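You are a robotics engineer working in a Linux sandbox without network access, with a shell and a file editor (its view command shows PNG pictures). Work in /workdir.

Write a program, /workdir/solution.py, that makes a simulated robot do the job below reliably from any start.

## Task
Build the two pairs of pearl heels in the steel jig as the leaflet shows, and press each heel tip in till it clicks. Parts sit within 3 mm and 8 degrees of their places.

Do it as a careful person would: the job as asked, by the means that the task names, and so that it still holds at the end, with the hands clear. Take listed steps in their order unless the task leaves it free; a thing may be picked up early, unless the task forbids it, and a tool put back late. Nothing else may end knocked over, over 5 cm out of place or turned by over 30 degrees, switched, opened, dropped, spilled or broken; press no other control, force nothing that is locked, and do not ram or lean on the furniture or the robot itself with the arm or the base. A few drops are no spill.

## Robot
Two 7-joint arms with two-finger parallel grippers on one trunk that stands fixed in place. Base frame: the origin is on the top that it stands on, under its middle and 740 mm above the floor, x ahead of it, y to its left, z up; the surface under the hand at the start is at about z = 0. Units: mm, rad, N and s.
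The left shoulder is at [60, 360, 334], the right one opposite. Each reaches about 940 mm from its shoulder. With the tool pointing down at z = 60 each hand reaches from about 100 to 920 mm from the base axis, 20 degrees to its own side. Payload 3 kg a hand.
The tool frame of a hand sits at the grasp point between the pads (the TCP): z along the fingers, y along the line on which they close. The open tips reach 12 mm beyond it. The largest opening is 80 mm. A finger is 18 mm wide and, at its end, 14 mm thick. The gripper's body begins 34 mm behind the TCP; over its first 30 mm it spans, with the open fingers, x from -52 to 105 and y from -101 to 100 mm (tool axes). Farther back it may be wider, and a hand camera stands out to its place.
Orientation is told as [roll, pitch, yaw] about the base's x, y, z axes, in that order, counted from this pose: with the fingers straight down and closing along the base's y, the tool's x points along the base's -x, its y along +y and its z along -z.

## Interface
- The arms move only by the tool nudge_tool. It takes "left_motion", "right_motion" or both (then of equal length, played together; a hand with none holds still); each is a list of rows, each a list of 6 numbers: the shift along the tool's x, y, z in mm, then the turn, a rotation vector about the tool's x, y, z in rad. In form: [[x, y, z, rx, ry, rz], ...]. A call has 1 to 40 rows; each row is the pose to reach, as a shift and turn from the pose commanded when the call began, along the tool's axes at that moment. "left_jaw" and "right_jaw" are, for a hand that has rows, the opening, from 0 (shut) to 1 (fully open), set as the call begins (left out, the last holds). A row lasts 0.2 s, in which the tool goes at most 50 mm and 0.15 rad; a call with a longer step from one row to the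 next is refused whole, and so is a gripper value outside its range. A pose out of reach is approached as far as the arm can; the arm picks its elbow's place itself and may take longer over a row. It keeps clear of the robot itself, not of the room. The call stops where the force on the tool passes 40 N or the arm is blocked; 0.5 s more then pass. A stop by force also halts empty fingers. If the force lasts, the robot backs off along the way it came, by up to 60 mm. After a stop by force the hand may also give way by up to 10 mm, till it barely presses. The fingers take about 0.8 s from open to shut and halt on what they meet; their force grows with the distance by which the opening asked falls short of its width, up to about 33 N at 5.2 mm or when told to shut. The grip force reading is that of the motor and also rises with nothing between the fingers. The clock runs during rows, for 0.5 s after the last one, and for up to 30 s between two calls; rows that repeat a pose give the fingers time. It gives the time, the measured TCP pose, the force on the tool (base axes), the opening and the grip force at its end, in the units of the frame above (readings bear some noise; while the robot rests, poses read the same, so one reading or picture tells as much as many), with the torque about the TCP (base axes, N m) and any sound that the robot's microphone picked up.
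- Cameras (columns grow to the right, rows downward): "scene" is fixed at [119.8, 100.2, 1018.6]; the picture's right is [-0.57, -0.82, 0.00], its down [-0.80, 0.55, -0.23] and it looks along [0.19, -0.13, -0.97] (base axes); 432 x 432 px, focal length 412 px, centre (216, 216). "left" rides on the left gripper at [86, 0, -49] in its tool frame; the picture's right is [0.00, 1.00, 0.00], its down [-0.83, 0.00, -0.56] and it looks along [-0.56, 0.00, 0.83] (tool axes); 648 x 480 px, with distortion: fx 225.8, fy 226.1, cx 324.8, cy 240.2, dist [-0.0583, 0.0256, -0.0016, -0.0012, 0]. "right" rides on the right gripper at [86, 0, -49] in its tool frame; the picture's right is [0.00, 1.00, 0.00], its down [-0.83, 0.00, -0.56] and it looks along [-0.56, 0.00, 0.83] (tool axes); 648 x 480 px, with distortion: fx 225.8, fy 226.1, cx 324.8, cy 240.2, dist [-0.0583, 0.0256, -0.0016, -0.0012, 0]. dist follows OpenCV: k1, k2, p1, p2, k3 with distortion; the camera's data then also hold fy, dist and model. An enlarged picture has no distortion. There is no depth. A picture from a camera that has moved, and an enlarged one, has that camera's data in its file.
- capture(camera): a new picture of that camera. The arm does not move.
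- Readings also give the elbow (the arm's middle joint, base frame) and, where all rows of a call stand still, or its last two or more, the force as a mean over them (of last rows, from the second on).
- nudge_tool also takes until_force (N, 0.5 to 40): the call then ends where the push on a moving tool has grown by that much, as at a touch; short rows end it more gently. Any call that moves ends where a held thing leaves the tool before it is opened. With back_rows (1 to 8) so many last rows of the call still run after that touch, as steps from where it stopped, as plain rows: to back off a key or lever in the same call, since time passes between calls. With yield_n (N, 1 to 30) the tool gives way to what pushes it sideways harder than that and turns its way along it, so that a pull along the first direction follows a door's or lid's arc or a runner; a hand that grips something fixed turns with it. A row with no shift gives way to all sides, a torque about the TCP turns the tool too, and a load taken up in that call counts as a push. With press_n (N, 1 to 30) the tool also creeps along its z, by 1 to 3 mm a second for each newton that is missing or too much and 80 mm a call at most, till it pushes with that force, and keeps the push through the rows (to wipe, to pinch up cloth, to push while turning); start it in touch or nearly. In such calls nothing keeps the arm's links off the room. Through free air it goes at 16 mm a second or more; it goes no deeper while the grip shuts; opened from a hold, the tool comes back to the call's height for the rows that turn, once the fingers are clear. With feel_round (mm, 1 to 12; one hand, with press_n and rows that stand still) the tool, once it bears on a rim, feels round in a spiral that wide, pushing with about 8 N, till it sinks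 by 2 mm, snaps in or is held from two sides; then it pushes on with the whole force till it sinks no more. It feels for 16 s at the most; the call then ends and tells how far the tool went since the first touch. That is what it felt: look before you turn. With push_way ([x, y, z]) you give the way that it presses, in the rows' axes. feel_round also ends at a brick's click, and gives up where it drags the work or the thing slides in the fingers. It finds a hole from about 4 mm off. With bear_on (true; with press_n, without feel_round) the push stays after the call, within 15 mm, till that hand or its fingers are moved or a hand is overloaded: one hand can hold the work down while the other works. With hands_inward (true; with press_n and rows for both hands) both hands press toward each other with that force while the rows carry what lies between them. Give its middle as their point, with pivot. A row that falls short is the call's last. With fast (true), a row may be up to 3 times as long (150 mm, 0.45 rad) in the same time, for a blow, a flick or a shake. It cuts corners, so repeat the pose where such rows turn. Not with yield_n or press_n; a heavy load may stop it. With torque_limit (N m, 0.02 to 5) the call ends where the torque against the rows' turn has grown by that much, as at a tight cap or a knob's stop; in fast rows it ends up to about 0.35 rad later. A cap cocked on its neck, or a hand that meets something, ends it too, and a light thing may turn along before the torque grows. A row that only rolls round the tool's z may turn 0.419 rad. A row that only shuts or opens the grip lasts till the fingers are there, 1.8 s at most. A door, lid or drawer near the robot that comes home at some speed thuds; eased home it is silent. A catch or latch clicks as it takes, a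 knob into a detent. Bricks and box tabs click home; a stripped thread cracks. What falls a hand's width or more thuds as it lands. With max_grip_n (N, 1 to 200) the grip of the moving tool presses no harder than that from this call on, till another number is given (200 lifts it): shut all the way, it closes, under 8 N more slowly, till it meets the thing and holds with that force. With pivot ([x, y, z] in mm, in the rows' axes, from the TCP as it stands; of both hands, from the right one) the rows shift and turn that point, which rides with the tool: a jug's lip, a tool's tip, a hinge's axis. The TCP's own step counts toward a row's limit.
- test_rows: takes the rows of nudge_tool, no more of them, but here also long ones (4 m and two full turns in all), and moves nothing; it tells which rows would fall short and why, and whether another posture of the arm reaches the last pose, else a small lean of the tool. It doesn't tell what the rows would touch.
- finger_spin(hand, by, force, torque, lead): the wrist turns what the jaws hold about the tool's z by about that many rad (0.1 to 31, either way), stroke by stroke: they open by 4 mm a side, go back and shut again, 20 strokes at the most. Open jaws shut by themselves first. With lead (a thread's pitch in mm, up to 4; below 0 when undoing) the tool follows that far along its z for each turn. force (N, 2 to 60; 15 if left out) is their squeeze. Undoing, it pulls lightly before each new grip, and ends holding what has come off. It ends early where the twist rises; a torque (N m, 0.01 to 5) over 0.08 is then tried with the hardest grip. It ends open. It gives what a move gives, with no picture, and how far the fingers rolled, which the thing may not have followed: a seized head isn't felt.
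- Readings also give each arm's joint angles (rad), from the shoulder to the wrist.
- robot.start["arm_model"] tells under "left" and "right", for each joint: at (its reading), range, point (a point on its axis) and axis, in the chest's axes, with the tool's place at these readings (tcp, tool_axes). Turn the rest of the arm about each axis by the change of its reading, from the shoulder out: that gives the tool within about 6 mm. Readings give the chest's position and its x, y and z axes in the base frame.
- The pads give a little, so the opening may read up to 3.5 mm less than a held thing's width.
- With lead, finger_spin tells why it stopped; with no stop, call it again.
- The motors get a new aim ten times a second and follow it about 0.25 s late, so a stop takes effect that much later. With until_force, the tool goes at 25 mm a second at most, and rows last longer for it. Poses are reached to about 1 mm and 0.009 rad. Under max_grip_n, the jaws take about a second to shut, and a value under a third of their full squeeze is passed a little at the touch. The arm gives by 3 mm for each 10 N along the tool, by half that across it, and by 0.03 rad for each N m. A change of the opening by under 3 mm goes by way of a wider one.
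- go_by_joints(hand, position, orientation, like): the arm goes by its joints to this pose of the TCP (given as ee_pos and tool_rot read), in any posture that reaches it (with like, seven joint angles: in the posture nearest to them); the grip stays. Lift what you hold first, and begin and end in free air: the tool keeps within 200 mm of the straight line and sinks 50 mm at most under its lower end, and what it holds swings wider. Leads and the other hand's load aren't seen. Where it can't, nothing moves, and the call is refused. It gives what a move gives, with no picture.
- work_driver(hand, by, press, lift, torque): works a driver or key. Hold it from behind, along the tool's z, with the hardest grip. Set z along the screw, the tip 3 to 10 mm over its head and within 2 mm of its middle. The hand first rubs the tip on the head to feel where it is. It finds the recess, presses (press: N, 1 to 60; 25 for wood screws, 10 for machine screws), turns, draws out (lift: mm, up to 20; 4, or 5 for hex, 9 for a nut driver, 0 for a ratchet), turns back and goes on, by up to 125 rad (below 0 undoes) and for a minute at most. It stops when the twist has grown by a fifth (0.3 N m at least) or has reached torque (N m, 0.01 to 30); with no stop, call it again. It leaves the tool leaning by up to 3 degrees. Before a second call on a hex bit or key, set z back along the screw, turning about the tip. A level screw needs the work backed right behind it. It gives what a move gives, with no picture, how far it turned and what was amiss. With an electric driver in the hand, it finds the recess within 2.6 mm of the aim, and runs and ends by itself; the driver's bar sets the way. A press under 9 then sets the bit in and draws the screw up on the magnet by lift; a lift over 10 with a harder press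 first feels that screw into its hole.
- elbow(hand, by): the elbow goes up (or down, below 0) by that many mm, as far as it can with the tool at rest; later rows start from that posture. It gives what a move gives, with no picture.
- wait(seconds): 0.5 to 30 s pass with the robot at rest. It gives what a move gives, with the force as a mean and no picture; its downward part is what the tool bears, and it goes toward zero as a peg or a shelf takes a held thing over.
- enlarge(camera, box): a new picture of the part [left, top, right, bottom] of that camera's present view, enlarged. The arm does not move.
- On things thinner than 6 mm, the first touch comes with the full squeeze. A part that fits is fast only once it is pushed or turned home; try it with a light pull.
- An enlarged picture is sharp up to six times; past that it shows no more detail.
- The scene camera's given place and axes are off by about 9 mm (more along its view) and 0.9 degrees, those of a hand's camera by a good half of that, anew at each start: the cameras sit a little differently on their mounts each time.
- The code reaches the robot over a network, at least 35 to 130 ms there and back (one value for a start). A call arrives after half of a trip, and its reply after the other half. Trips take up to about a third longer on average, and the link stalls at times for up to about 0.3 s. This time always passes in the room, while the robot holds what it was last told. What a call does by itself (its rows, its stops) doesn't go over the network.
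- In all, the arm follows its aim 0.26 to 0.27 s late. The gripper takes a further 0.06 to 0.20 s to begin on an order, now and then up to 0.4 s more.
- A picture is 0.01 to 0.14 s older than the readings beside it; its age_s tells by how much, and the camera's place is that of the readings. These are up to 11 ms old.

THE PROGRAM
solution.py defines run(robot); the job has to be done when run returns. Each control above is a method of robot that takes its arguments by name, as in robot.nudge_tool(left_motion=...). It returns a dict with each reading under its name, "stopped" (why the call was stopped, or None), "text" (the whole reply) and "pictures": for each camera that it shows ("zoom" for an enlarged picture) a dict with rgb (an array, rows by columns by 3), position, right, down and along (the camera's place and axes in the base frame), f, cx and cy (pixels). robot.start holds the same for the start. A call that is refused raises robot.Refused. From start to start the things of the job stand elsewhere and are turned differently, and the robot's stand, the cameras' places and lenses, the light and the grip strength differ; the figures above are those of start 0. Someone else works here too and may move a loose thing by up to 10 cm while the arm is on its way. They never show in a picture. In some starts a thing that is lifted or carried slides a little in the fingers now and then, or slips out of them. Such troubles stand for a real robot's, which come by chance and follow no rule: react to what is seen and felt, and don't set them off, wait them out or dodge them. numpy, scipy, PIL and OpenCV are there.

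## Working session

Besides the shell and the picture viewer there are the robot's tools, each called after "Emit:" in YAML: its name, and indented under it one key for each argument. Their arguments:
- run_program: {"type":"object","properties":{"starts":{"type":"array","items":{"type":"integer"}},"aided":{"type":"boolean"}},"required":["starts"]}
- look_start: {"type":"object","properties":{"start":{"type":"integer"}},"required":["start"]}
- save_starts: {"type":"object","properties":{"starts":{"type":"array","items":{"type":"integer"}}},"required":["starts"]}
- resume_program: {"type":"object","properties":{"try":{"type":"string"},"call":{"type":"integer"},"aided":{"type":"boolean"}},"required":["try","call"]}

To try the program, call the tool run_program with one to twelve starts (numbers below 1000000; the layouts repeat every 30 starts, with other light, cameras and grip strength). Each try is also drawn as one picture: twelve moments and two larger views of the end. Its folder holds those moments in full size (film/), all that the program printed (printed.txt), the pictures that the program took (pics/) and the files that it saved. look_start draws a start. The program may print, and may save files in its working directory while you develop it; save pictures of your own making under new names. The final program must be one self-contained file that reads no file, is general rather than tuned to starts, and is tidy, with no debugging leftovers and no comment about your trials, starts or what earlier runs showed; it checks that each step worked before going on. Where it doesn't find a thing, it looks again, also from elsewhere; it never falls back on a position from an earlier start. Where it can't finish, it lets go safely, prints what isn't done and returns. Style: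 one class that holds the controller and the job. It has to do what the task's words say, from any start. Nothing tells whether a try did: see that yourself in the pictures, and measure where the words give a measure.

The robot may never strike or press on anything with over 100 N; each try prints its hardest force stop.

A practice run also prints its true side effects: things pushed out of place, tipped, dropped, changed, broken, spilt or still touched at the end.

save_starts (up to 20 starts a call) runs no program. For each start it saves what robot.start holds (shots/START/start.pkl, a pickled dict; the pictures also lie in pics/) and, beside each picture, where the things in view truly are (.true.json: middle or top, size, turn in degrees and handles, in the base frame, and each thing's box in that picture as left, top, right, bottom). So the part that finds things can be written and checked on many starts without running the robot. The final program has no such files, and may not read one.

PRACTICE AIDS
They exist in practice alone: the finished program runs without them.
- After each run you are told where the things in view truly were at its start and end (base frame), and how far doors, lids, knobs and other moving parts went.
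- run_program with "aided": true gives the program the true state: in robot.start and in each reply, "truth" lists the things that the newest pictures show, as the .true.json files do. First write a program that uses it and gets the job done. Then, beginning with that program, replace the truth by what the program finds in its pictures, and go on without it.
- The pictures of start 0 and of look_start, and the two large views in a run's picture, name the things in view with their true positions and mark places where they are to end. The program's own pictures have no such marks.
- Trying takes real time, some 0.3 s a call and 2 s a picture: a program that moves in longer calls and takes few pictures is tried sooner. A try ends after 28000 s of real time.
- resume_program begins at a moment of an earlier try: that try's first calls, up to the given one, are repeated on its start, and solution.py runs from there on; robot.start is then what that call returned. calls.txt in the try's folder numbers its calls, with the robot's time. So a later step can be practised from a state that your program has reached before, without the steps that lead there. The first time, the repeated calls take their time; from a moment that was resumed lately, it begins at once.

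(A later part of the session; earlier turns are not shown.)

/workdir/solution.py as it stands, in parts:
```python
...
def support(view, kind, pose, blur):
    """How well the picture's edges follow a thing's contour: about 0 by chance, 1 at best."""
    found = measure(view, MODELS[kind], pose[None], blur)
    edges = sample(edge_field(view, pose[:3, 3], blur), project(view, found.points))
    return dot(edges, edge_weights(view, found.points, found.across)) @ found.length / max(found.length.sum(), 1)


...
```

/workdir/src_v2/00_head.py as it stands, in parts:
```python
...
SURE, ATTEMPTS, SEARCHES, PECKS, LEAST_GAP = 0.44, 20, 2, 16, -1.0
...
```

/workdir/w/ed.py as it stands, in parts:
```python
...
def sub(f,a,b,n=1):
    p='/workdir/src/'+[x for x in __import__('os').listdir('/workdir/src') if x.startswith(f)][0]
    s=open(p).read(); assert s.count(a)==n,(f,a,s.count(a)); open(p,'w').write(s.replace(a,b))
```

```bash
cd /workdir/w; cat > p.py <<'EOF'
from ed import sub
sub('60', """        if any(thing.kind != found.kind and thing.merit > found.merit
               and support(view, thing.kind, thing.pose, 0.5) > 0.4 for thing in rivals):
            return None
""", """        if any(thing.trust > SURE > found.trust or (thing.kind != found.kind and thing.merit > found.merit
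               and support(view, thing.kind, thing.pose, 0.5) > 0.4) for thing in rivals):
            return None
""")
EOF
python p.py; cd ..; ./mk.sh; python w/lint.py; awk 'length>120' solution.py; cat src/00_head.py src/50_core.py
```

```text
2251 solution.py
unused top {'run'}
undefined top z
undefined top kind
undefined top shape
undefined top x
undefined top y
unused methods ['__init__']
stored never loaded set()
record fields never loaded {'owner'}
"""Build two pairs of pearl heels in the steel jig, in the order of the leaflet.

Lengths are in mm. A pose is a 4 x 4 matrix in the base frame. Things are found by fitting their
contours to enlarged pictures of the hand cameras, which are first calibrated on the jig.
"""
import heapq
from functools import partial
from types import SimpleNamespace as Record

import cv2
import numpy as np
from scipy import sparse
from scipy.spatial.transform import Rotation

HANDS = ('left', 'right')
UP = np.array([0.0, 0.0, 1.0])
TOOL_DOWN = np.diag([-1.0, 1.0, -1.0])
CAMERA_PLACE = np.array([86.0, 0.0, -49.0])
WRIST, WIDE_OPEN, HOVER, DRAG = 207.0, 80.0, 110.0, 45.0
PARKED = np.array([0.0, -1.1, 0.0, 2.3, 0.0, 1.95, 0.0])
JOINT_WEIGHTS = np.array([1.0, 1.0, 0.8, 0.8, 0.5, 0.5, 0.35])
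RAY_STEPS = np.array([0.8, 1.6, 3, 5, 7.5, 10, 14, 19, 25, 32, 40])
FINE = (1.2, 0.8, 0.5, 0.35)
SURE, ATTEMPTS, SEARCHES, PECKS, LEAST_GAP = 0.44, 20, 2, 16, -1.0
SURVEY_FIELDS = np.array([(-190, -337, 10), (55, -337, 10), (55, -112, 10), (-190, -112, 10),
                          (-190, 112, 10), (55, 112, 10), (55, 337, 10), (-190, 337, 10)], float)
SURVEY_SIDES = ((0, 0, 1), (-0.1, 0, 1), (-0.3, 0.5, 1), (-0.3, -0.5, 1))
NO_PLAN = Record(cost=np.inf)
VIEW_RADIUS = {'block': 45, 'keeper': 110, 'ring': 22, 'pearl': 24, 'tip': 22}
# Where along the jig the camera aims, the hand's yaw from the arm's heading, and the side that it looks from.
CALIBRATION_VIEWS = ((0, 0.0, (-0.6, 0, 1)), (90, 1.5, (0, 0.2, 1)), (-90, 1.0, (-0.2, 0, 1)),
                     (90, -0.5, (0.1, 0, 1)), (-90, -1.4, (0, 0.2, 1)), (0, -2.3, (-0.3, -0.2, 1)))

# The kit. The jig's frame lies on the table, under the middle of the row of pockets; y runs along the row.
MAT_TOP, POCKET_FLOOR, POCKET_RIM, POST_SHOULDER, POST_TOP = 9.0, 19.8, 22.2, 34.0, 46.0
MAT_HALF = np.array([170.0, 420.0])
POCKET_YS, POST_Y = (87.0, 29.0, -29.0, -87.0), 132.0
POCKET_RADIUS, POCKET_FLAT = 22.5, 18.3
KEEPER_HALF, KEEPER_WEB, KEEPER_EDGE, SPACER_TOP = np.array([26.0, 146.0, 4.0]), 25.0, 98.5, 21.0
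SHOULDER, TUBE_TOP, PIN_LENGTH = 26.0, 60.0, 11.9
KIT = {('block', 'pink'): 2, ('block', 'silver'): 2, ('ring', 'gold'): 2, ('ring', 'silver'): 2,
       ('pearl', 'white'): 2, ('pearl', 'grey'): 2, ('tip', 'black'): 4}

# Turned parts, with z along the axis. outer, bore: (z, radius). flat: how far from the axis the -x side is cut.
# rims: (radius, z, fillet, rise of the two faces' normals, shows as a crease, polarity).
# flanks: (radius, z, rise of the normal, length). grip: the stretch of the axis that the pads take hold of.
# floor: the fingers stay above this z. righting: up to this lean of the grip, setting the part down rights it.
SHAPES = {
    'block': Record(
        flat=17.6, ball=0, righting=1.5, width=8.0, grip=(37.0, 55.0), floor=29.0, bottom=0.0, top=60.0, middle=20.0,
        outer=[(0, 21.4), (8, 21.1), (12, 18), (16, 15.2), (20, 13.3), (25.9, 11.7), (26, 4), (60, 3.8)],
        bore=[(50, -1), (57, 1.6), (60, 2.5)],
        rims=[(21.7, 0.2, 0.2, -90, 0, 0, 0), (18.1, 6.6, 3.8, 0, 40, 0, 0), (12.0, 25.9, 0, 15, 90, 1, 0),
              (3.45, 60.1, 0, 35, 90, 1, 0), (2.5, 60.1, 0, 90, 150, 1, -1), (3.97, 59.2, 0, 0, 35, 0, 0)],
        flanks=[(21.9, z, 0, 2) for z in (2, 4, 6)] + [(3.97, z, 0, 2.5) for z in np.arange(28, 59, 2.5)]),
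    'ring': Record(
        flat=99, ball=0, righting=2.5, width=25.0, grip=(-3.7, 3.7), floor=-3.0, bottom=-3.75, top=3.75, middle=0.0,
        outer=[(-3.7, 10), (-2.8, 12.5), (2.8, 12.5), (3.7, 10)],
        bore=[(-3.7, 5.2), (-2.9, 4.4), (2.9, 4.4), (3.7, 5.2)],
        rims=[(12.05, 2.8, 0.5, -30, 80, 0, 0), (12.05, -2.8, 0.5, -80, 30, 0, 0),
              (12.55, 3.0, 0, -90, 0, 1, 0), (12.55, -3.0, 0, 0, 90, 1, 0),
              (5.17, 3.7, 0, 90, 135, 1, 0), (4.38, 2.9, 0, 135, 180, 1, 0),
              (5.17, -3.7, 0, -90, -135, 1, 0), (4.38, -2.9, 0, -135, -180, 1, 0)],
        flanks=[]),
    'pearl': Record(
        flat=99, ball=14.98, righting=2.5, width=30.0, grip=(-5.0, 5.0), floor=-12.0,
        bottom=-13.0, top=13.0, middle=0.0,
        outer=[(z, np.sqrt(15 ** 2 - z ** 2) - 0.1) for z in np.linspace(-13, 13, 15)],
        bore=[(-13, 5.2), (-12.2, 4.4), (12.2, 4.4), (13, 5.2)],
        rims=[(5.17, 13.0, 0, 90, 135, 1, 0), (4.38, 12.2, 0, 135, 180, 1, -1), (7.2, 13.0, 0, 60, 90, 0, 0),
              (5.17, -13.0, 0, -90, -135, 1, 0), (4.38, -12.2, 0, -135, -180, 1, -1), (7.2, -13.0, 0, -90, -60, 0, 0)],
        flanks=[]),
    'tip': Record(
        flat=99, ball=0, righting=2.5, width=18.0, grip=(-5.5, 5.5), floor=-9.5, bottom=-17.4, top=6.0, middle=0.0,
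        outer=[(-17.4, 1.6), (-5.5, 1.6), (-5.4, 8.7), (6, 8.7)], bore=[(0, -1)],
        rims=[(7.65, 4.7, 1.3, 0, 90, 0, 0), (8.95, -1.3, 0, -1, 1, 1, -1), (8.65, -5.2, 0.3, -90, 0, 1, 0),
              (0.6, -16.4, 1.0, -90, 0, 0, 0)],
        flanks=[(8.95, z, 0, 2) for z in (-4, 0, 2, 4)] + [(1.6, z, 0, 1.5) for z in np.arange(-15.5, -6, 1.5)]),
}


class Setback(Exception):
    """A step did not work as planned."""


class HeelBuilder:
    """Controls both arms and does the job."""

    def __init__(self, robot):
        self.robot, self.reading = robot, robot.start
        self.troubles = (Setback, robot.Refused, ValueError)
        chest = frame(self.reading['chest position'], np.transpose(self.reading['chest axes']))
        self.arms = {hand: make_arm(self.reading['arm_model'][hand], chest) for hand in HANDS}
        self.columns = np.vstack([np.c_[arm.centre, arm.radius][arm.link == 0] for arm in self.arms.values()])
        self.aim = {hand: self.tool(hand) for hand in HANDS}
        self.lens = {hand: self.reading['pictures'][hand] for hand in HANDS}
        self.mount = {hand: inverse(self.tool(hand)) @ camera_pose(self.lens[hand]) for hand in HANDS}
        self.mat = {}
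        self.jig = None
        self.things = []
        self.blemishes = []
        self.barred = {hand: [] for hand in HANDS}
        self.held = None
        self.hand = None
        self.steps = leaflet_steps()

    # ------------------------------------------------------------ readings and moves

    def tool(self, hand):
        return frame(self.reading[f'{hand}_ee_pos'], tool_axes(*self.reading[f'{hand}_tool_rot']))

    def joints(self, hand):
        return np.array(self.reading[f'{hand}_joint angles'], float)

    def opening(self, hand):
        return float(self.reading[f'{hand}_width'])

    def rows(self, hand, poses):
        steps = inverse(self.aim[hand]) @ poses
        return np.c_[steps[:, :3, 3], turn_vector(steps[:, :3, :3])].tolist()

    def note(self, hand, reading, aim):
        """Take in the reply to a move. Returns why it stopped early, or None."""
        self.reading = reading
        self.aim[hand] = self.tool(hand) if reading['stopped'] else aim
        if self.held and abs(self.opening(self.hand) - self.held.width) > 3:
            self.held.width, self.held.grip_known = self.opening(self.hand), False
            raise Setback(f'the {self.held.kind} has slipped')
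        if 'leant on' in reading['text'] or 'blocked' in (reading['stopped'] or ''):
            self.barred[hand].append(aim)
            raise Setback(f'the {hand} arm met something')
        return reading['stopped']

    def nudge(self, hand, poses, opening=None, **options):
        """Run the tool through the poses. Returns why it stopped early, or None."""
        if opening is not None:
            options[f'{hand}_jaw'] = float(np.clip(opening / WIDE_OPEN, 0, 1))
        for first in range(0, len(poses), 40):
            chunk = np.array(poses[first:first + 40])
            reading = self.robot.nudge_tool(**{f'{hand}_motion': self.rows(hand, chunk)}, **options)
            if self.note(hand, reading, chunk[-1]):
                return reading['stopped']
        return None

    def glide(self, hand, goal, stride=25.0, opening=None, **options):
        """Move the tool in a straight line, `stride` mm a row."""
        return self.nudge(hand, line_of_poses(self.aim[hand], goal, stride), opening, **options)

    def bear_down(self, hand, poses, force, **options):
        """Run the tool through the poses while it pushes downward with that force."""
        self.nudge(hand, poses, press_n=force, push_way=(-UP @ self.aim[hand][:3, :3]).tolist(), **options)
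        self.aim[hand] = self.tool(hand)

    def approach(self, hand, tool, way, distances, key=(0, 0, 0)):
        """Close in on a pose in short steps. Returns the aim that makes up for the arm's error at a key point."""
        errors = []
        for distance in distances:
            aim = shifted(tool, -np.mean(errors, 0)) if errors else tool
            if self.glide(hand, shifted(aim, way * distance), 2.5 if errors else 5, until_force=8):
                break
            errors.append((self.tool(hand) - self.aim[hand])[:3] @ np.r_[key, 1])
        if not errors:
            raise Setback('the hand met something on its way down')
        return shifted(tool, -np.mean(errors[-3:], 0))

    def rise(self, hand, height=150.0):
        """Draw the hand up to that height, out of whatever it is in. Empty fingers then open, to clear the view."""
        start, way = self.aim[hand], way_up(self.aim[hand])
        length = (height - start[2, 3]) / way[2]
        if length > 1:
            rises = np.minimum(np.r_[3, 8, np.arange(16, length + 20, 20)], length)
            self.nudge(hand, [shifted(start, way * rise) for rise in rises])
        if not self.held and self.opening(hand) < WIDE_OPEN - 5:
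            self.set_fingers(hand, WIDE_OPEN)

    def set_fingers(self, hand, opening):
        return self.nudge(hand, [self.aim[hand]], opening)

    def reaches(self, hand, poses):
        """Whether the arm could follow straight lines through these poses."""
        reply = self.robot.test_rows(**{f'{hand}_motion': self.rows(hand, np.array(poses))})
        return f'{hand} hand would fall short' not in reply['text']

    # ------------------------------------------------------------ postures and routes

    def kit_solids(self, without=None):
        things = [thing for thing in self.things if thing is not without and thing is not self.held]
        return fixtures(self.jig) + [solid for thing in things for solid in solids_of(thing.kind, thing.pose)]

    def solids(self):
        return self.kit_solids() + surroundings(self.jig)

    def robot_gaps(self, hand, joints, other_joints=None):
        """For each posture, the smallest gap of the arm to itself, the trunk and the other arm."""
        other = HANDS[hand == 'left']
        centres, radii, links = robot_balls(self.arms[hand], joints)
        other_joints = self.joints(other) if other_joints is None else other_joints
        others, other_radii, _ = robot_balls(self.arms[other], other_joints)
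        fixed, fixed_radii = np.vstack([others[0], TRUNK_BALLS[:, :3]]), np.r_[other_radii, TRUNK_BALLS[:, 3]]
        moving, outer, inner = links >= 2, links >= 6, links <= 2
        return np.minimum(ball_gaps(centres[:, moving], radii[moving], fixed, fixed_radii),
                          ball_gaps(centres[:, outer], radii[outer], centres[:, inner], radii[inner]))

    def hand_gaps(self, tools, opening):
        """For each tool pose, the smallest gap of the hand and its load to the room and to wherever parts may lie."""
        balls = np.vstack([HAND_BALLS, finger_balls(opening)])
        if self.held:
            load = balls_of(self.held.kind)
            balls = np.vstack([balls, np.c_[carry(self.held.grip, load[:, :3]), load[:, 3]]])
        bench = box(self.jig, (-400, -540, 0), (200, 540, 70))
        return room_gaps(self.solids() + [bench], carry(tools, balls[:, :3]), balls[:, 3])

    def arm_gaps(self, hand, joints):
        arm = self.arms[hand]
        return room_gaps(self.solids(), arm_balls(arm, joints)[0][:, arm.link >= 3], arm.radius[arm.link >= 3])

    def postures(self, hand, tools, other_joints=None, lift=None):
        """The best joint angles for each tool pose, and their cost; it is infinite where none is clear.

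        With `lift`, the angles are those of the pose shifted by it, and both poses have to be clear.
        """
        arm, count = self.arms[hand], len(tools)
        best, costs = np.zeros((count, 7)), np.full(count, np.inf)
        stages = [tools] if lift is None else [tools, shifted(tools, lift)]
        in_reach = np.linalg.norm(tools[:, :3, 3] - WRIST * tools[:, :3, 2] - arm.points[1], axis=1) < 800
        for swivel in (0.0, 0.8, -0.8):
            left = np.flatnonzero((costs > 0.4) & in_reach)
            if not len(left):
                break
            joints, cost = joint_seeds(arm, tools[left], swivel), 0
            for stage in stages:
                joints, solved = solve_joints(arm, stage[left], joints)
                gaps = np.minimum(self.robot_gaps(hand, joints, other_joints), self.arm_gaps(hand, joints) - 15)
                effort = strain(arm, joints) + 6 * np.maximum(1 - gaps / 40, 0) ** 2
                cost = np.maximum(cost, np.where(solved & (gaps > LEAST_GAP), effort, np.inf))
            better = cost < costs[left]
            best[left[better]], costs[left[better]] = joints[better], cost[better]
        for pose in self.barred[hand]:
            alike = np.einsum('nij,ij->n', tools[:, :3, :3], pose[:3, :3]) > 1 + 2 * np.cos(0.4)
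            near = np.linalg.norm((tools - pose)[:, :3, 3] * (1, 1, 0.35), axis=1) < 45
            costs[near] += np.where(alike[near], np.inf, 0.8)
        return best, costs

    def stays_clear(self, hand, poses):
        """Whether the arm, from its present posture on, can follow straight lines through these poses untouched."""
        marks, joints = [self.aim[hand], *poses], [self.joints(hand)]
        for pose in np.vstack([line_of_poses(a, b, 30) for a, b in zip(marks, marks[1:])]):
            joints += [solve_joints(self.arms[hand], pose[None], joints[-1:], margin=0.02)[0][0]]
        gaps = self.robot_gaps(hand, np.array(joints))
        return gaps.min() > min(gaps[0], LEAST_GAP) - 3 and self.reaches(hand, poses)

    def route(self, hand, goal):
        """Postures that lead to the goal's by clear, straight moves of the joints; None where there is no way."""
        arm, start, opening = self.arms[hand], self.joints(hand), self.opening(hand)

        def gaps(joints):
            room = np.minimum(self.hand_gaps(tool_pose(arm, joints), opening), self.arm_gaps(hand, joints))
            return np.c_[room, self.robot_gaps(hand, joints)]

        wanted = np.minimum(gaps(np.array([start, goal])).min(0) - 3, (25, 20))
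        nodes = np.array([start, goal])
        if (gaps(joint_line(arm, start, goal)) < wanted).any():
            vias = via_postures(arm, start, goal)
            nodes = np.vstack([nodes, vias[(gaps(vias) > wanted + 5).all(1)]])
        spans = joint_distance(nodes[:, None], nodes) + 0.3
        queue, came_from, checks = [(0.0, 0.0, 0, 0)], {}, 0
        while queue and checks < 400:
            _, cost, node, parent = heapq.heappop(queue)
            if node in came_from:
                continue
            checks += 1
            if node and len(nodes) > 2 and (gaps(joint_line(arm, nodes[parent], nodes[node])) < wanted).any():
                continue
            came_from[node] = parent
            if node == 1:
                path = [1]
                while path[0]:
                    path.insert(0, came_from[path[0]])
                return [joints for a, b in zip(path, path[1:]) for joints in short_legs(arm, nodes[a], nodes[b])]
            for other in set(range(len(nodes))) - set(came_from):
                total = cost + spans[node, other]
                heapq.heappush(queue, (total + 1.5 * spans[other, 1], total, other, node))
        return None

    def swing_to(self, hand, joints, pose):
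        """Move the joints straight to a posture with that tool pose. Tells whether the arm got there.

        Near the other arm such a move may be refused; the tool is then led along the same way.
        """
        angles = Rotation.from_matrix(pose[:3, :3] @ TOOL_DOWN).as_euler('xyz')
        try:
            reading = self.robot.go_by_joints(hand=hand, position=pose[:3, 3].tolist(), orientation=angles.tolist(),
                                              like=joints.tolist())
            return self.note(hand, reading, pose) is None
        except self.robot.Refused:
            arm = self.arms[hand]
            marks = [self.aim[hand], *tool_pose(arm, np.linspace(self.joints(hand), joints, 9)[1:-1]), pose]
            if not self.stays_clear(hand, marks[1:]):
                return False
            stopped = self.nudge(hand, np.vstack([line_of_poses(a, b, 25) for a, b in zip(marks, marks[1:])]))
            return not stopped and np.linalg.norm((self.tool(hand) - pose)[:3, 3]) < 6

    def travel(self, hand, joints, goal=None):
        """Go through free air to a posture; `goal` is the exact tool pose wanted there. Tells whether it got there."""
        legs = self.route(hand, joints)
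        if legs is None:
            return False
        poses = tool_pose(self.arms[hand], np.array(legs))
        if goal is not None:
            poses[-1] = goal
        return all(self.swing_to(hand, leg, pose) for leg, pose in zip(legs, poses))

    def travel_to_best(self, hand, tools, costs):
        """Go to the cheapest of these tool poses that can be reached. Returns its index, or None."""
        joints, effort = self.postures(hand, tools)
        costs = costs + effort + 0.15 * joint_distance(joints, self.joints(hand))
        costs[self.hand_gaps(tools, self.opening(hand)) < 15] = np.inf
        for k in np.argsort(costs)[:5]:
            if np.isfinite(costs[k]):
                if self.travel(hand, joints[k], tools[k]):
                    return k
                self.barred[hand].append(tools[k])
        return None

    def use(self, hand):
        """Make way for a hand: park the other arm, high and leaning back."""
        other = HANDS[hand == 'left']
        if abs(self.joints(other) - PARKED).max() > 0.3 and not self.travel(other, PARKED):
            raise Setback(f'the {other} arm cannot be parked')
        self.hand = hand

    # ------------------------------------------------------------ sight

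    def look(self, hand, point, radius):
        """An enlarged picture of the hand's camera that shows `radius` mm round a point."""
        lens, tool = self.lens[hand], self.tool(hand)
        rows, columns = lens['rgb'].shape[:2]
        local = carry(inverse(tool @ self.mount[hand]), np.array([point], float))[0]
        depth = max(local[2], 10)
        slope = local[:2] / depth
        square = min(slope @ slope, 2.0)
        distortion = 1 + lens['dist'][0] * square + lens['dist'][1] * square ** 2
        middle = (lens['cx'], lens['cy']) + lens['f'] * slope * distortion
        size = np.array([columns, rows])
        half = size * np.clip(lens['f'] * radius * np.sqrt(1 + square) / depth / rows, 1 / 12, 0.45)
        middle = np.clip(middle, half, size - half)
        bounds = np.r_[middle - half, middle + half].astype(int).tolist()
        picture = self.robot.enlarge(camera=hand, box=bounds)['pictures']['zoom']
        return make_view(picture, tool @ self.mount[hand], tool, self.opening(hand))

    def stand_over(self, hand, point, distance, side=UP, yaw=None, spread=0.35):
        """Bring the hand's camera to that distance from a point, on the given side of it or near that side."""
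        sides = sphere_directions(400)
        sides = np.vstack([unit(side), sides[angle_between(sides, side) < spread]])
        yaws = np.arange(12) * np.pi / 6 if yaw is None else yaw + np.array([0, -0.3, 0.3])
        tools = np.array([viewing_pose(self.mount[hand], point, one * distance, angle)
                          for one in sides for angle in yaws])
        costs = np.repeat(3 * angle_between(sides, side), len(yaws)) + 0.8 * angle_between(tools[:, :3, 2], -UP) ** 2
        return self.travel_to_best(hand, tools, costs) is not None

    def calibrate(self, hand):
        """Find how the hand's camera sits on the tool, and the jig's exact pose."""
        heading = np.arctan2(*(self.jig[:3, 3] - self.arms[hand].base)[1::-1])
        views, seen_at = [], []
        for y, yaw, side in CALIBRATION_VIEWS:
            point = carry(self.jig, np.array([(0, y, POCKET_RIM)]))[0]
            if self.stand_over(hand, point, 200, turn(UP * heading) @ side, heading + yaw, 0.3):
                view = self.look(hand, point * 0.4 + (self.jig[:3, 3] + UP * POCKET_RIM) * 0.6, 125)
                pose = locate_jig(view)
                if pose is not None:
                    views.append(view)
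                    seen_at.append(pose)
        if len(views) >= 3:
            mount, jig = rough_calibration(views, seen_at, self.mount[hand])
            mount, jig, quality = fine_calibration(views, mount, jig, (2.5, 1.5, 0.8, 0.5, 0.4))
            if quality > 0.6:
                self.mount[hand], self.jig, self.mat[hand] = mount, jig, mat_colour(views)
```

```bash
cd /workdir; cat src/70_pick.py
```

```text
    # ------------------------------------------------------------ picking up

    def target(self, step):
        """Where a step's part is to end: in the jig, or on the tube of the block that stands there."""
        pose = self.jig @ frame((0, step.y, step.height))
        if step.kind not in ('block', 'keeper'):
            pose[:2, 3] = self.steps[POCKET_YS.index(step.y)].thing.pose[:2, 3]
        return pose

    def crowding(self, tools, ways, opening, without):
        """A cost for tool poses where the hand has little room on its way in; infinite where it has none."""
        balls = np.vstack([HAND_BALLS + (0, 0, 0, 2.5), finger_balls(opening)])
        centres = carry(tools, balls[:, :3])
        ground = room_gaps([mat_solid(self.jig)], centres, balls[:, 3], 0, 2)
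        solids = self.kit_solids(without) + surroundings(self.jig) + robot_feet(self.arms.values())
        path = centres + np.array([0, 12, 30, 60])[:, None, None, None] * np.reshape(ways, (-1, 1, 3))
        gaps = room_gaps(solids, path.reshape((-1,) + centres.shape[1:]), balls[:, 3], -40, 9).reshape(4, -1).min(0)
        return np.where((ground > 0.6) & (gaps > 1.2), 1.5 * (1 - gaps / 9) ** 2, np.inf)

    def best_placing(self, hand, step, thing, grip, near=None):
        """The best tool pose at which to put a held thing in its place, with its posture and cost."""
        tools = placings(step.kind, self.target(step), grip)
        released = shifted(tools, UP * (PIN_LENGTH / 2 if step.kind == 'tip' else 0))
        costs = self.crowding(released, UP, width_of(step.kind) + 8, thing)
        joints, lift = np.zeros((len(tools), 7)), UP * (HOVER - step.height - lowest_point(step.kind))
        clear = np.isfinite(costs)
        if clear.any():
            joints[clear], effort = self.postures(hand, tools[clear], PARKED, lift)
            costs[clear] += effort + (0 if near is None else 0.2 * joint_distance(joints[clear], near))
        k = costs.argmin()
        return Record(tool=tools[k], hover=shifted(tools[k], lift), joints=joints[k], cost=costs[k])

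    def clear_grasps(self, thing, anyhow=False):
        """For each direction of the hand, the best grasp of a part that has room; cheapest first.

        anyhow: the grasp need not suit the part's place, so a pearl may be held by any two sides.
        """
        if thing.kind == 'keeper':
            plans = keeper_grasps(thing, self.jig)
            for plan in plans:
                plan.cost += self.crowding(plan.tool[None], way_up(plan.tool), plan.opening, thing)[0]
            return sorted([plan for plan in plans if np.isfinite(plan.cost)], key=lambda plan: plan.cost)
        pose = frame(thing.pose[:3, 3]) if anyhow and thing.kind == 'pearl' else thing.pose
        waiting, best = grasps(thing.kind, pose, self.columns), {}
        while waiting:
            batch, waiting = waiting[:150], waiting[150:]
            tools = np.array([plan.tool for plan in batch])
            roomy, tight = (self.crowding(tools, way_up(tools), width_of(thing.kind) + play, thing) for play in (14, 6))
            for plan, wide, narrow in zip(batch, roomy, tight + 0.7):
                plan.cost += min(wide, narrow)
                plan.opening = width_of(thing.kind) + (14 if wide <= narrow else 6)
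                if plan.cost < best.get((plan.lean, plan.spin), NO_PLAN).cost:
                    best[plan.lean, plan.spin] = plan
            waiting = [plan for plan in waiting if plan.cost + 0.2 < best.get((plan.lean, plan.spin), NO_PLAN).cost]
        return sorted(best.values(), key=lambda plan: plan.cost)

    def best_grasp(self, hand, step, thing, plans):
        """Out of these grasps, the best for a hand that is to do the step, if one is given; None where none will do."""
        best, placing_costs = NO_PLAN, {}
        for first in range(0, len(plans), 48):
            batch = plans[first:first + 48]
            if batch[0].cost + 0.6 > best.cost:
                break
            tools = np.array([plan.tool for plan in batch])
            joints, effort = self.postures(hand, tools, PARKED, way_up(tools) * HOVER)
            costs = [plan.cost for plan in batch] + effort + 0.2 * joint_distance(joints, self.joints(hand))
            for k in np.argsort(costs)[:12]:
                plan = batch[k]
                key = plan.lean, plan.spin if thing.kind in ('block', 'keeper') else 0
                if costs[k] < best.cost - 0.1 and key not in placing_costs:
                    grip = inverse(plan.tool) @ thing.pose
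                    placing_costs[key] = self.best_placing(hand, step, thing, grip).cost if step else 0
                if costs[k] + placing_costs.get(key, np.inf) < best.cost:
                    best = Record(hand=hand, thing=thing, tool=plan.tool, opening=plan.opening, joints=joints[k],
                                  hover=shifted(plan.tool, way_up(plan.tool) * HOVER),
                                  cost=costs[k] + placing_costs[key])
        return best if np.isfinite(best.cost) else None

    def hover(self, hand, plan):
        """Bring the tool over a planned pose, and make sure that the arm can go down to it."""
        near = abs(plan.joints - self.joints(hand)).max() < 0.35 and self.stays_clear(hand, [plan.hover])
        arrived = self.glide(hand, plan.hover) is None if near else self.travel(hand, plan.joints, plan.hover)
        if not (arrived and self.stays_clear(hand, [plan.tool])):
            self.barred[hand].append(plan.tool)
            raise Setback(f'the {hand} hand does not get there that way')

    def choose_grasp(self, things, step):
        """The best grasp of any of these things, preferring the hand that is at work."""
        plans = []
        choices = [(thing, self.clear_grasps(thing, step is None)) for thing in things]
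        for hand in sorted(self.mat, key=lambda one: one != self.hand):
            for thing, clear in choices:
                extra = 1.0 * (hand != self.hand) + 20 * max(0.5 - thing.trust, 0) + 1.5 * thing.tries
                reach = max(np.linalg.norm(pose[:3, 3] - self.arms[hand].base)
                            for pose in [thing.pose] + ([self.target(step)] if step else []))
                if clear and reach < 860 and all(plan.cost > clear[0].cost + extra + 0.6 for plan in plans):
                    plan = self.best_grasp(hand, step, thing, clear)
                    if plan:
                        plan.cost += extra
                        plans.append(plan)
        return min(plans, key=lambda plan: plan.cost, default=None)

    def find_again(self, hand, known):
        thing = self.look_again(hand, known)
        if thing is None:
            raise Setback(f'the {known.colour} {known.kind} is no longer there')
        return thing

    def take(self, things, step=None):
        """Pick up one of these parts, in a way that suits the step if one is given. Tells whether there was a way."""
        plan = self.choose_grasp(things, step)
        if plan is None:
            return False
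        hand, known = plan.hand, plan.thing
        name = f'the {known.colour} {known.kind}'
        self.use(hand)
        self.hover(hand, plan)
        known.tries += 1
        middle = middle_of(known.kind, known.pose)
        self.scan(hand, middle, 130)
        thing = self.find_again(hand, known)
        for _ in range(3):
            flat_side = unit(thing.pose[:3, :3] @ (-0.6, 0, 0.4) + 0.7 * UP)
            if step and not thing.turn_known and self.stand_over(hand, middle, 200, flat_side, spread=0.45):
                thing = self.find_again(hand, thing)
        plan = self.best_grasp(hand, step, thing, self.clear_grasps(thing, step is None))
        if plan is None or thing.colour != known.colour:
            raise Setback(f'{name} is not as it seemed')
        way = way_up(plan.tool)
        self.hover(hand, plan)
        if self.glide(hand, shifted(plan.tool, way * 45), 5, plan.opening, until_force=10):
            raise Setback(f'the way down to {name} is not free')
        before = middle_of(thing.kind, thing.pose)
        view = self.look(hand, before, VIEW_RADIUS[thing.kind])
        thing.pose = refit([thing.view, view], thing)
        if support(view, thing.kind, thing.pose, 0.8) < 0.13:
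            self.forget([thing])
            raise Setback(f'{name} has moved')
        self.close_on(hand, shifted(plan.tool, middle_of(thing.kind, thing.pose) - before), way, width_of(thing.kind))
        self.lift(hand, thing, way)
        return True

    def close_on(self, hand, tool, way, width):
        """Go down to a grasp pose and shut the fingers on something of that width."""
        self.glide(hand, self.approach(hand, tool, way, (22, 14, 7)), 2, until_force=5)
        if np.linalg.norm(self.tool(hand)[:3, 3] - tool[:3, 3]) > 3:
            raise Setback('the fingers met something')
        opening = self.opening(hand)
        stopped = self.set_fingers(hand, 0)
        if stopped or self.reading[f'{hand}_finger_force'] < 5 or not -5.8 < self.opening(hand) - width < 2.5:
            self.set_fingers(hand, opening)
            raise Setback('the fingers missed')

    def lift(self, hand, thing, way):
        self.held, thing.grip = thing, inverse(self.tool(hand)) @ thing.pose
        thing.width, thing.grip_known, thing.setbacks = self.opening(hand), True, 0
        thing.grip[1, 3] -= middle_of(thing.kind, thing.grip)[1]
        start = self.aim[hand]
        if self.nudge(hand, [shifted(start, way * rise) for rise in np.r_[2, 5, 10, np.linspace(18, HOVER, 7)]]):
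            raise Setback(f'the {thing.kind} does not come free')

    def free_places(self, thing):
        """Tool poses at which a held part could be set down, and what speaks against each."""
        if thing.kind == 'keeper':
            tools = placings('keeper', self.jig @ frame((KEEPER_EDGE + 2, 0, SPACER_TOP + KEEPER_HALF[2])), thing.grip)
            return tools, np.zeros(len(tools))
        grid = np.array([(x, y, MAT_TOP) for x in range(-120, 101, 20) for y in range(-340, 341, 20)], float)
        spots = carry(self.jig, grid)
        room = room_gaps(self.kit_solids(), spots[:, None] + UP * 6, np.zeros(1), -100, 80)
        reach = np.min([abs(np.linalg.norm(spots - self.arms[hand].base, axis=1) - 480) for hand in self.mat], 0)
        journey = np.linalg.norm(spots - self.tool(self.hand)[:3, 3], axis=1)
        costs = np.maximum(80 - room, 0) / 12 + journey / 400 + (abs(grid[:, 0]) + reach) / 200
        some = np.argsort(costs)[:48:3]
        tools = frame(spots[some])[:, None] @ resting_tools(thing.kind, thing.grip)
        return tools.reshape(-1, 4, 4), np.repeat(costs[some], tools.shape[1])

    def set_down(self):
        """Put the held thing down where there is room, so that it can be taken anew."""
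        hand, thing = self.hand, self.held
        tools, costs = self.free_places(thing)
        costs += self.crowding(tools, UP, width_of(thing.kind) + 9, thing)
        k = self.travel_to_best(hand, shifted(tools, UP * HOVER), costs + self.postures(hand, tools)[1])
        if k is None:
            raise Setback(f'there is no room to put the {thing.kind} down')
        if not self.glide(hand, shifted(tools[k], UP * 20), 5, until_force=8):
            self.glide(hand, shifted(tools[k], -UP * (3 if thing.grip_known else 15)), 1.5, until_force=4)
        self.held = None
        self.forget([thing])
        self.set_fingers(hand, self.opening(hand) + 10)
        self.rise(hand)
        if thing.kind != 'keeper':
            self.take_stock(tools[k][:3, 3])

    def best_drag(self, hand, thing):
        """The best way for a fingertip to draw a part along the ground, to where it has more room."""
        middle, mat = middle_of(thing.kind, thing.pose), [mat_solid(self.jig)]
        ground = ground_height(mat, middle[None])[0]
        shifts = spins(24)[:, :3, 0] * DRAG
        track = middle + shifts[:, None] * np.linspace(1 / 3, 1, 3)[:, None]
        gaps = [room_gaps(self.kit_solids(thing), track[:, k:], np.zeros(3 - k), -100, 60) - radius_of(thing.kind)
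                for k in (0, 2)]
        room = np.minimum(gaps[1] + 10, np.linalg.norm(track[:, 2:, :2] - self.columns[:, :2], axis=2).min(1) - 125)
        room[(gaps[0] < 0) | (ground_height(mat, track[:, 2]) != ground)] = -np.inf
        top = thing.pose[2, 3] + resting_height(thing.kind, -thing.pose[None, :3, 2])[0]
        tools = fingertip_poses(np.r_[middle[:2], top])
        tools = tools[hull_gaps(tools, self.columns) > LEAST_GAP]
        best = NO_PLAN
        for way in np.argsort(-room)[:4 * bool(len(tools))]:
            ends = shifted(tools, shifts[way])
            costs = sum(self.crowding(one, UP, WIDE_OPEN, thing) for one in (tools, ends)) + max(35 - room[way], 0) / 3
            clear = np.flatnonzero(np.isfinite(costs))
            if len(clear):
                joints, effort = self.postures(hand, tools[clear], PARKED, UP * HOVER)
                costs = costs[clear] + np.maximum(effort, self.postures(hand, ends[clear], PARKED, UP * HOVER)[1])
                if costs.min() < best.cost:
                    tool = tools[clear[costs.argmin()]]
                    best = Record(hand=hand, thing=thing, tool=tool, hover=shifted(tool, UP * HOVER), shift=shifts[way],
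                                  joints=joints[costs.argmin()], cost=costs.min())
        return best

    def drag(self, things):
        """Draw one of these parts out of its corner, with a fingertip pressed lightly on it."""
        plan = min((self.best_drag(hand, thing) for hand in self.mat for thing in things), key=lambda plan: plan.cost)
        if not np.isfinite(plan.cost):
            self.forget(things)
            raise Setback(f'there is no way to take the {things[0].colour} {things[0].kind}')
        hand, known = plan.hand, plan.thing
        self.use(hand)
        self.hover(hand, plan)
        self.set_fingers(hand, WIDE_OPEN)
        thing = self.find_again(hand, known)
        tool = shifted(plan.tool, (middle_of(thing.kind, thing.pose) - middle_of(known.kind, known.pose)) * (1, 1, 0))
        self.forget([thing])
        if not self.glide(hand, shifted(tool, UP * 25), 5, until_force=8):
            self.glide(hand, shifted(self.approach(hand, tool, UP, (14, 8, 4)), -UP * 3), 1.2, until_force=3)
            start = self.aim[hand]
            self.bear_down(hand, [start] * 4 + list(line_of_poses(start, shifted(start, plan.shift), 2)), 4)
        self.rise(hand)
        self.take_stock(thing.pose[:3, 3])

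    def shift_part(self, things):
        """Move one of these parts to a free spot, or else a part that crowds them."""
        middles = np.array([middle_of(thing.kind, thing.pose) for thing in things])
        neighbours = [thing for thing in self.loose() if thing.kind in SHAPES
                      and 1 < np.linalg.norm(middles - middle_of(thing.kind, thing.pose), axis=1).min() < 90]
        if self.take(things) or self.take(neighbours):
            self.set_down()
        else:
            self.drag(things)

    def study_keeper(self, hand, keeper):
        """Measure the lying keeper's pose from where the hand is."""
        view = self.look(hand, keeper.pose[:3, 3], 130)
        found = fit_keeper(view, keeper.pose, keeper.pose, (3, 2) + FINE, 1.4)
        if found is None:
            raise Setback('the keeper has moved')
        keeper.pose = found.pose

    def draw_keeper(self, hand, keeper, goal):
        """Bring the keeper to where a hand can take it across; it is pinched between its middle holes."""
        height = max(9, MAT_TOP + 14 - keeper.pose[2, 3])
        tools = keeper.pose @ frame(UP * height) @ spins(2) @ frame(rotation=TOOL_DOWN)
        k = self.travel_to_best(hand, shifted(tools, UP * HOVER), self.crowding(tools, UP, 44, keeper))
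        if k is None:
            raise Setback('the keeper cannot be reached')
        grip = inverse(tools[k]) @ keeper.pose
        self.set_fingers(hand, 44)
        self.study_keeper(hand, keeper)
        self.close_on(hand, keeper.pose @ inverse(grip), UP, KEEPER_WEB)
        far = abs((keeper.pose - goal)[:3, 3] / (30, 20, 2)).max() > 1
        if far or angle_between(keeper.pose[:3, 2], UP) > 0.03 or abs(keeper.pose[:3, 1] @ goal[:3, 0]) > 0.02:
            self.lift(hand, keeper, UP)
            return self.set_down()
        for _ in range(2):
            rest = (goal - self.tool(hand) @ grip)[:3, 3] * (1, 1, 0)
            self.glide(hand, shifted(self.aim[hand], rest), 3, until_force=15)
        keeper.pose = shifted(keeper.pose, (self.tool(hand) @ grip - keeper.pose)[:3, 3] * (1, 1, 0))
        self.set_fingers(hand, 44)
        self.glide(hand, shifted(self.aim[hand], UP * HOVER), 12)
        self.study_keeper(hand, keeper)

    def fetch_keeper(self, step):
        """Take the keeper; or else clear the way for that by one move."""
        reach = {hand: np.linalg.norm(self.jig[:3, 3] - self.arms[hand].base) for hand in self.mat}
        self.use(min(reach, key=lambda hand: abs(reach[hand] - 450) - 100 * (hand == self.hand)))
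        keeper = self.find_keeper(self.hand)
        self.scan(self.hand, keeper.pose[:3, 3], 200)
        plan = self.choose_grasp([keeper], step)
        if plan is None:
            goal = self.jig @ frame((KEEPER_EDGE, 0, SPACER_TOP + KEEPER_HALF[2]))
            balls = np.vstack([balls_of('keeper'), [(-x, 0, z, 10) for x in (38, 46) for z in (4, 18)]])
            centres = carry(goal[None], balls[:, :3])
            in_the_way = [thing for thing in self.loose() if thing.kind in SHAPES
                          and room_gaps(solids_of(thing.kind, thing.pose), centres, balls[:, 3])[0] < 1]
            if in_the_way:
                return self.shift_part(in_the_way)
            self.draw_keeper(self.hand, keeper, goal)
            plan = self.choose_grasp(self.loose('keeper'), step)
        if plan:
            hand, grip = plan.hand, inverse(plan.tool) @ keeper.pose
            self.use(hand)
            self.hover(hand, plan)
            self.set_fingers(hand, plan.opening)
            self.study_keeper(hand, keeper)
            self.close_on(hand, keeper.pose @ inverse(grip), way_up(plan.tool), width_of('keeper'))
            self.lift(hand, keeper, way_up(plan.tool))

    def fetch(self, step):
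        """Take a part for the step; or else move one so that it can be taken."""
        sort = step.kind, step.colour
        if sort in self.missing() and not self.loose(*sort):
            self.take_stock()
        strays = [thing for thing in self.loose() if thing.kind in SHAPES
                  and (abs(middle_of(thing.kind, inverse(self.jig) @ thing.pose)[:2]) < (50, 160)).all()]
        things = [thing for thing in strays or self.loose() if (thing.kind, thing.colour) == sort]
        if strays and not things:
            return self.shift_part(strays)
        if step.kind == 'keeper':
            return self.fetch_keeper(step)
        if not things:
            step.vain_searches += 1
            raise Setback(f'no {step.colour} {step.kind} is found')
        step.vain_searches = 0
        if not self.take(things, step) and not self.look_closer(things):
            self.shift_part(things)
```

```bash
cd /workdir; cat src/80_place.py src/90_job.py
```

```text
    # ------------------------------------------------------------ putting in place

    def study_load(self, hand):
        """Measure how the held thing sits in the fingers."""
        thing, tool = self.held, self.tool(hand)
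        expected = tool @ thing.grip
        point = carry(tool, np.array([(45, 0, 8)]))[0] if thing.kind == 'keeper' else middle_of(thing.kind, expected)
        view = self.look(hand, point, 60 if thing.kind == 'keeper' else VIEW_RADIUS[thing.kind])
        lean = (0.02 if thing.kind in ('block', 'tip') else 0.1, 0.1)
        if hides_lean(view.pose[:3, 3], thing.kind, expected):
            lean = 0.001
        slides = [shifted(expected, UP * slide) for slide in (0, -3, -6)]
        spin = 0 if shows_turn(view, thing.kind, expected) else 0.002
        pose, share = refine(view, MODELS[thing.kind], slides, held_near(expected, (3, 1, 3), lean, spin, tool[:3, 1]))
        grip = inverse(tool) @ pose
        if share < 0.35:
            thing.grip_known = False
            raise Setback(f'the {thing.kind} does not sit in the fingers as it should')
        thing.grip = grip

    def study_seat(self, hand, step):
        """Where the step's part has to go, as the hand's camera sees the jig, or the keeper and the tube."""
        target = self.target(step)
        if step.kind == 'keeper':
            return target
        kind, base = ('jig', self.jig) if step.kind == 'block' else ('keeper', self.steps[4].thing.pose)
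        view = self.look(hand, carry(self.jig, np.array([(0, step.y, POCKET_RIM if kind == 'jig' else 60)]))[0], 75)
        pose, share = refine(view, MODELS[kind], base, held_near(base, 1, 0.001, 0.002), (2,) + FINE)
        error = (pose - base)[:3, 3] * (share > 0.35)
        if step.kind == 'block':
            return shifted(target, error)
        block = shifted(self.steps[POCKET_YS.index(step.y)].thing.pose, error)
        model = model_above('block', TUBE_TOP - 0.5 - min(step.entry, 15) * (step.kind != 'tip'))
        pose, share = refine(view, model, block, held_near(block, (1, 1, 0.02), 0.0002, 0.001), FINE)
        return shifted(target, error + (pose - block)[:3, 3] * (share > 0.4))

    def insert(self, hand, step, tool):
        """Lower the held thing into its seat, trying lightly round where it meets the rim. Tells whether it is in."""
        key = carry(self.held.grip, UP[None] * lowest_point(step.kind))[0]
        inside, through = max(step.entry - 1.9, step.entry / 2), max(step.entry - 5, -1)

        def offset(pose):
            return (self.tool(hand) - pose)[:3] @ np.r_[key, 1]

        aim = self.approach(hand, tool, UP, step.entry + np.array([11, 8, 5, 2.5]), key)
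        for count in range(PECKS):
            aside = 0.3 * np.sqrt(count) * np.array([np.cos(2.4 * count), np.sin(2.4 * count), 0])
            heights = np.r_[step.entry + 2.5, np.arange(step.entry + 2.5, through, -1.2), through]
            self.nudge(hand, [shifted(aim, aside + UP * height) for height in heights], until_force=4 + count / 5)
            if offset(tool)[2] < inside:
                break
            aim = shifted(aim, (aside - offset(tool)) * (1, 1, 0) / (count + 4))
        else:
            self.bear_down(hand, [self.aim[hand]] * 2, 6, feel_round=2)
            if offset(tool)[2] > inside or np.linalg.norm(offset(tool)[:2]) > 3:
                return False
        play = {'block': 0.8, 'tip': 7.0}.get(step.kind, 2.5)
        for force in (7, 12):
            if offset(tool)[2] > play:
                self.glide(hand, shifted(self.aim[hand], -UP * (offset(tool)[2] + 1)), 2.5, until_force=force)
        return -3 < offset(tool)[2] < play + 1.5

    def put(self, step):
        """Bring the held thing to its place and let go."""
        hand, thing = self.hand, self.held
        for studied in (False, True):
            plan = self.best_placing(hand, step, thing, thing.grip, self.joints(hand))
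            if not np.isfinite(plan.cost):
                raise Setback(f'the {step.kind} cannot be put in as it is held')
            self.hover(hand, plan)
            if not studied:
                self.study_load(hand)

        def tool_for(target):
            if step.kind in ('block', 'keeper'):
                return target @ inverse(thing.grip)
            return spun_toward(target, (plan.tool @ thing.grip)[:3, 1]) @ inverse(thing.grip)

        for _ in range(2):
            if self.glide(hand, shifted(tool_for(self.target(step)), UP * (step.entry + 15)), 5, until_force=8):
                raise Setback(f'the way down for the {step.kind} is not free')
            self.study_load(hand)
            if self.insert(hand, step, tool_for(self.study_seat(hand, step))):
                self.held = None
                self.forget([thing])
                self.set_fingers(hand, width_of(step.kind) + 9)
                self.glide(hand, shifted(self.aim[hand], UP * (100 if step.kind == 'keeper' else 45)), 12)
                return
        thing.grip_known = False
        raise Setback(f'the {step.kind} does not go in')

    def seen_in_place(self, hand, step):
        """Whether the hand's camera shows the step's part in its place; a tip may still stand proud."""
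        target = self.target(step)
        view = self.look(hand, middle_of(step.kind, target), VIEW_RADIUS[step.kind] + 5)
        model = model_above('block', 3) if step.kind == 'block' else MODELS[step.kind]
        starts = [shifted(target, UP * rise) for rise in ((0, 3, 6) if step.kind in ('tip', 'keeper') else (0, 2))]
        pose, share = refine(view, model, starts, held_near(target, (0.5, 0.5, 5), 0.05, 0.05))
        shift, lean = (pose - target)[:3, 3], angle_between(pose[:3, 2], UP)
        return (share > 0.38 and not hides_lean(view.pose[:3, 3], step.kind, target)
                and np.linalg.norm(shift[:2]) < 2.8 and -2.8 < shift[2] < (8 if step.kind == 'tip' else 2.5)
                and lean < (0.035 if step.kind in ('block', 'keeper') else 0.12))

    def confirm(self, step, from_here):
        """Look whether the step's part is in its place, if need be from several sides, and note it there."""
        hand, target = self.hand, self.target(step)
        seen = from_here and self.seen_in_place(hand, step)
        self.rise(hand)
        middle, distance = middle_of(step.kind, target), 280 if step.kind == 'keeper' else 170
        for side in ((-0.7, 0.2, 1), (-0.2, -0.6, 1)):
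            seen = seen or (self.stand_over(hand, middle, distance, side) and self.seen_in_place(hand, step))
        if seen:
            step.thing = Record(kind=step.kind, colour=step.colour, pose=target, placed=True, trust=1.0)
            self.forget(self.loose('keeper') if step.kind == 'keeper' else [])
            self.things.append(step.thing)
        return seen

    def press(self, step):
        """Press a tip with the shut fingers till it clicks home."""
        hand = self.hand
        tools = self.target(step) @ frame(UP * (SHAPES['tip'].top + 12)) @ spins(12) @ frame(rotation=TOOL_DOWN)
        k = self.travel_to_best(hand, shifted(tools, UP * 45), self.postures(hand, tools)[1])
        if k is None:
            raise Setback('the tip cannot be reached')
        self.set_fingers(hand, 0)
        for force in (20, 28, 36):
            aim = self.approach(hand, tools[k], UP, (20, 15, 11))
            self.glide(hand, shifted(aim, -UP * 14), 1.2, until_force=force)
            clicked, rest = 'snap' in self.reading.get('heard', ''), (self.tool(hand) - tools[k])[2, 3]
            self.glide(hand, shifted(aim, UP * 22), 6)
            if rest < -3:
                self.forget([step.thing])
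                step.thing = None
                raise Setback('the tip has fallen off')
            if rest < (2.5 if clicked else 1.2 * (force > 30)):
                step.done = True
                return self.rise(hand)
        raise Setback('the tip does not click home')

    # ------------------------------------------------------------ the job

    def jig_guesses(self):
        """Where the jig seems to be: to the scene camera, as the arms stand and with both parked, then to the hands."""
        picture = self.reading['pictures']['scene']
        yield spot_jig(make_view(picture, camera_pose(picture)))[1]
        for hand in HANDS:
            self.use(hand)
        picture = self.robot.capture(camera='scene')['pictures']['scene']
        yield spot_jig(make_view(picture, camera_pose(picture)))[1]
        for hand, y in zip(HANDS, (200, -200)):
            self.use(hand)
            if self.stand_over(hand, np.array([350, y, 0]), 480):
                yield spot_jig(self.look(hand, np.array([350, y, 0]), 450))[1]

    def get_ready(self):
        """Find the jig, calibrate the hands' cameras on it and take stock of the bench."""
        for self.jig in self.jig_guesses():
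            for hand in HANDS:
                self.rise(hand, 380)
            for hand in HANDS[::-1 if self.jig[1, 3] > 0 else 1]:
                self.use(hand)
                self.calibrate(hand)
            if self.mat:
                self.use(self.hand if self.hand in self.mat else next(iter(self.mat)))
                self.find_keeper(self.hand)
                return self.take_stock()
        raise Setback('the jig is not found')

    def attempt(self, step):
        """Go on with a step from where it stands."""
        if self.held and (self.held.kind, self.held.colour) != (step.kind, step.colour):
            self.set_down()
        if step.thing is None and self.held is None:
            self.fetch(step)
        if self.held:
            self.put(step)
            if not self.confirm(step, True):
                raise Setback(f'the {step.colour} {step.kind} is not seen in its place')
        if step.thing and step.kind == 'tip':
            self.press(step)
        step.done = step.thing is not None

    def recover(self, step, afresh):
        """After a setback: get the hand clear, put down what it holds badly, and look for whatever has gone astray.

        afresh: no earlier finding of a loose part is trusted any more.
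        """
        hand, place = self.hand, self.tool(self.hand)[:3, 3]
        if self.held and self.opening(hand) < 2:
            self.forget([self.held])
            self.held = None
        self.rise(hand)
        if self.held:
            self.held.setbacks += 1
            if self.held.setbacks < 2 and self.held.grip_known and not afresh:
                return
            self.set_down()
        near_seat = np.linalg.norm((place - self.target(step)[:3, 3])[:2]) < 60
        if step.thing is None and (near_seat or afresh):
            self.confirm(step, False)
        if afresh:
            self.forget([thing for thing in self.loose() if thing.kind in SHAPES])
        self.take_stock(place)

    def carry_out(self, step):
        """Work at a step till it is done; a setback is followed by a new attempt."""
        setback, self.barred = None, {hand: [] for hand in HANDS}
        for count in range(ATTEMPTS):
            try:
                if setback:
                    self.recover(step, count % 5 == 0 or step.vain_searches > 0)
                setback = None
                self.attempt(step)
            except self.troubles as trouble:
                setback = trouble
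                print(f'Setback: {trouble}.')
            if step.done or step.vain_searches == SEARCHES:
                break
        if not step.done:
            raise Setback(f'the {step.colour} {step.kind} could not be put in')

    def stand_clear(self):
        """Put down whatever is held and park the arms."""
        try:
            if self.hand:
                self.rise(self.hand)
            if self.held:
                self.set_down()
            for hand in sorted(HANDS, key=lambda one: one == self.hand):
                self.use(hand)
        except self.troubles as trouble:
            print(f'The hands are not quite clear: {trouble}.')

    def build(self):
        try:
            self.get_ready()
            for step in self.steps:
                self.carry_out(step)
        except self.troubles as trouble:
            print(f'Stopped: {trouble}.')
        self.stand_clear()
        left = [f'{step.colour} {step.kind}' for step in self.steps if not step.done]
        print(f'Not done: {", ".join(left)}.' if left
              else 'Both pairs of heels are built, and all four tips are pressed home.')


def run(robot):
    HeelBuilder(robot).build()
```

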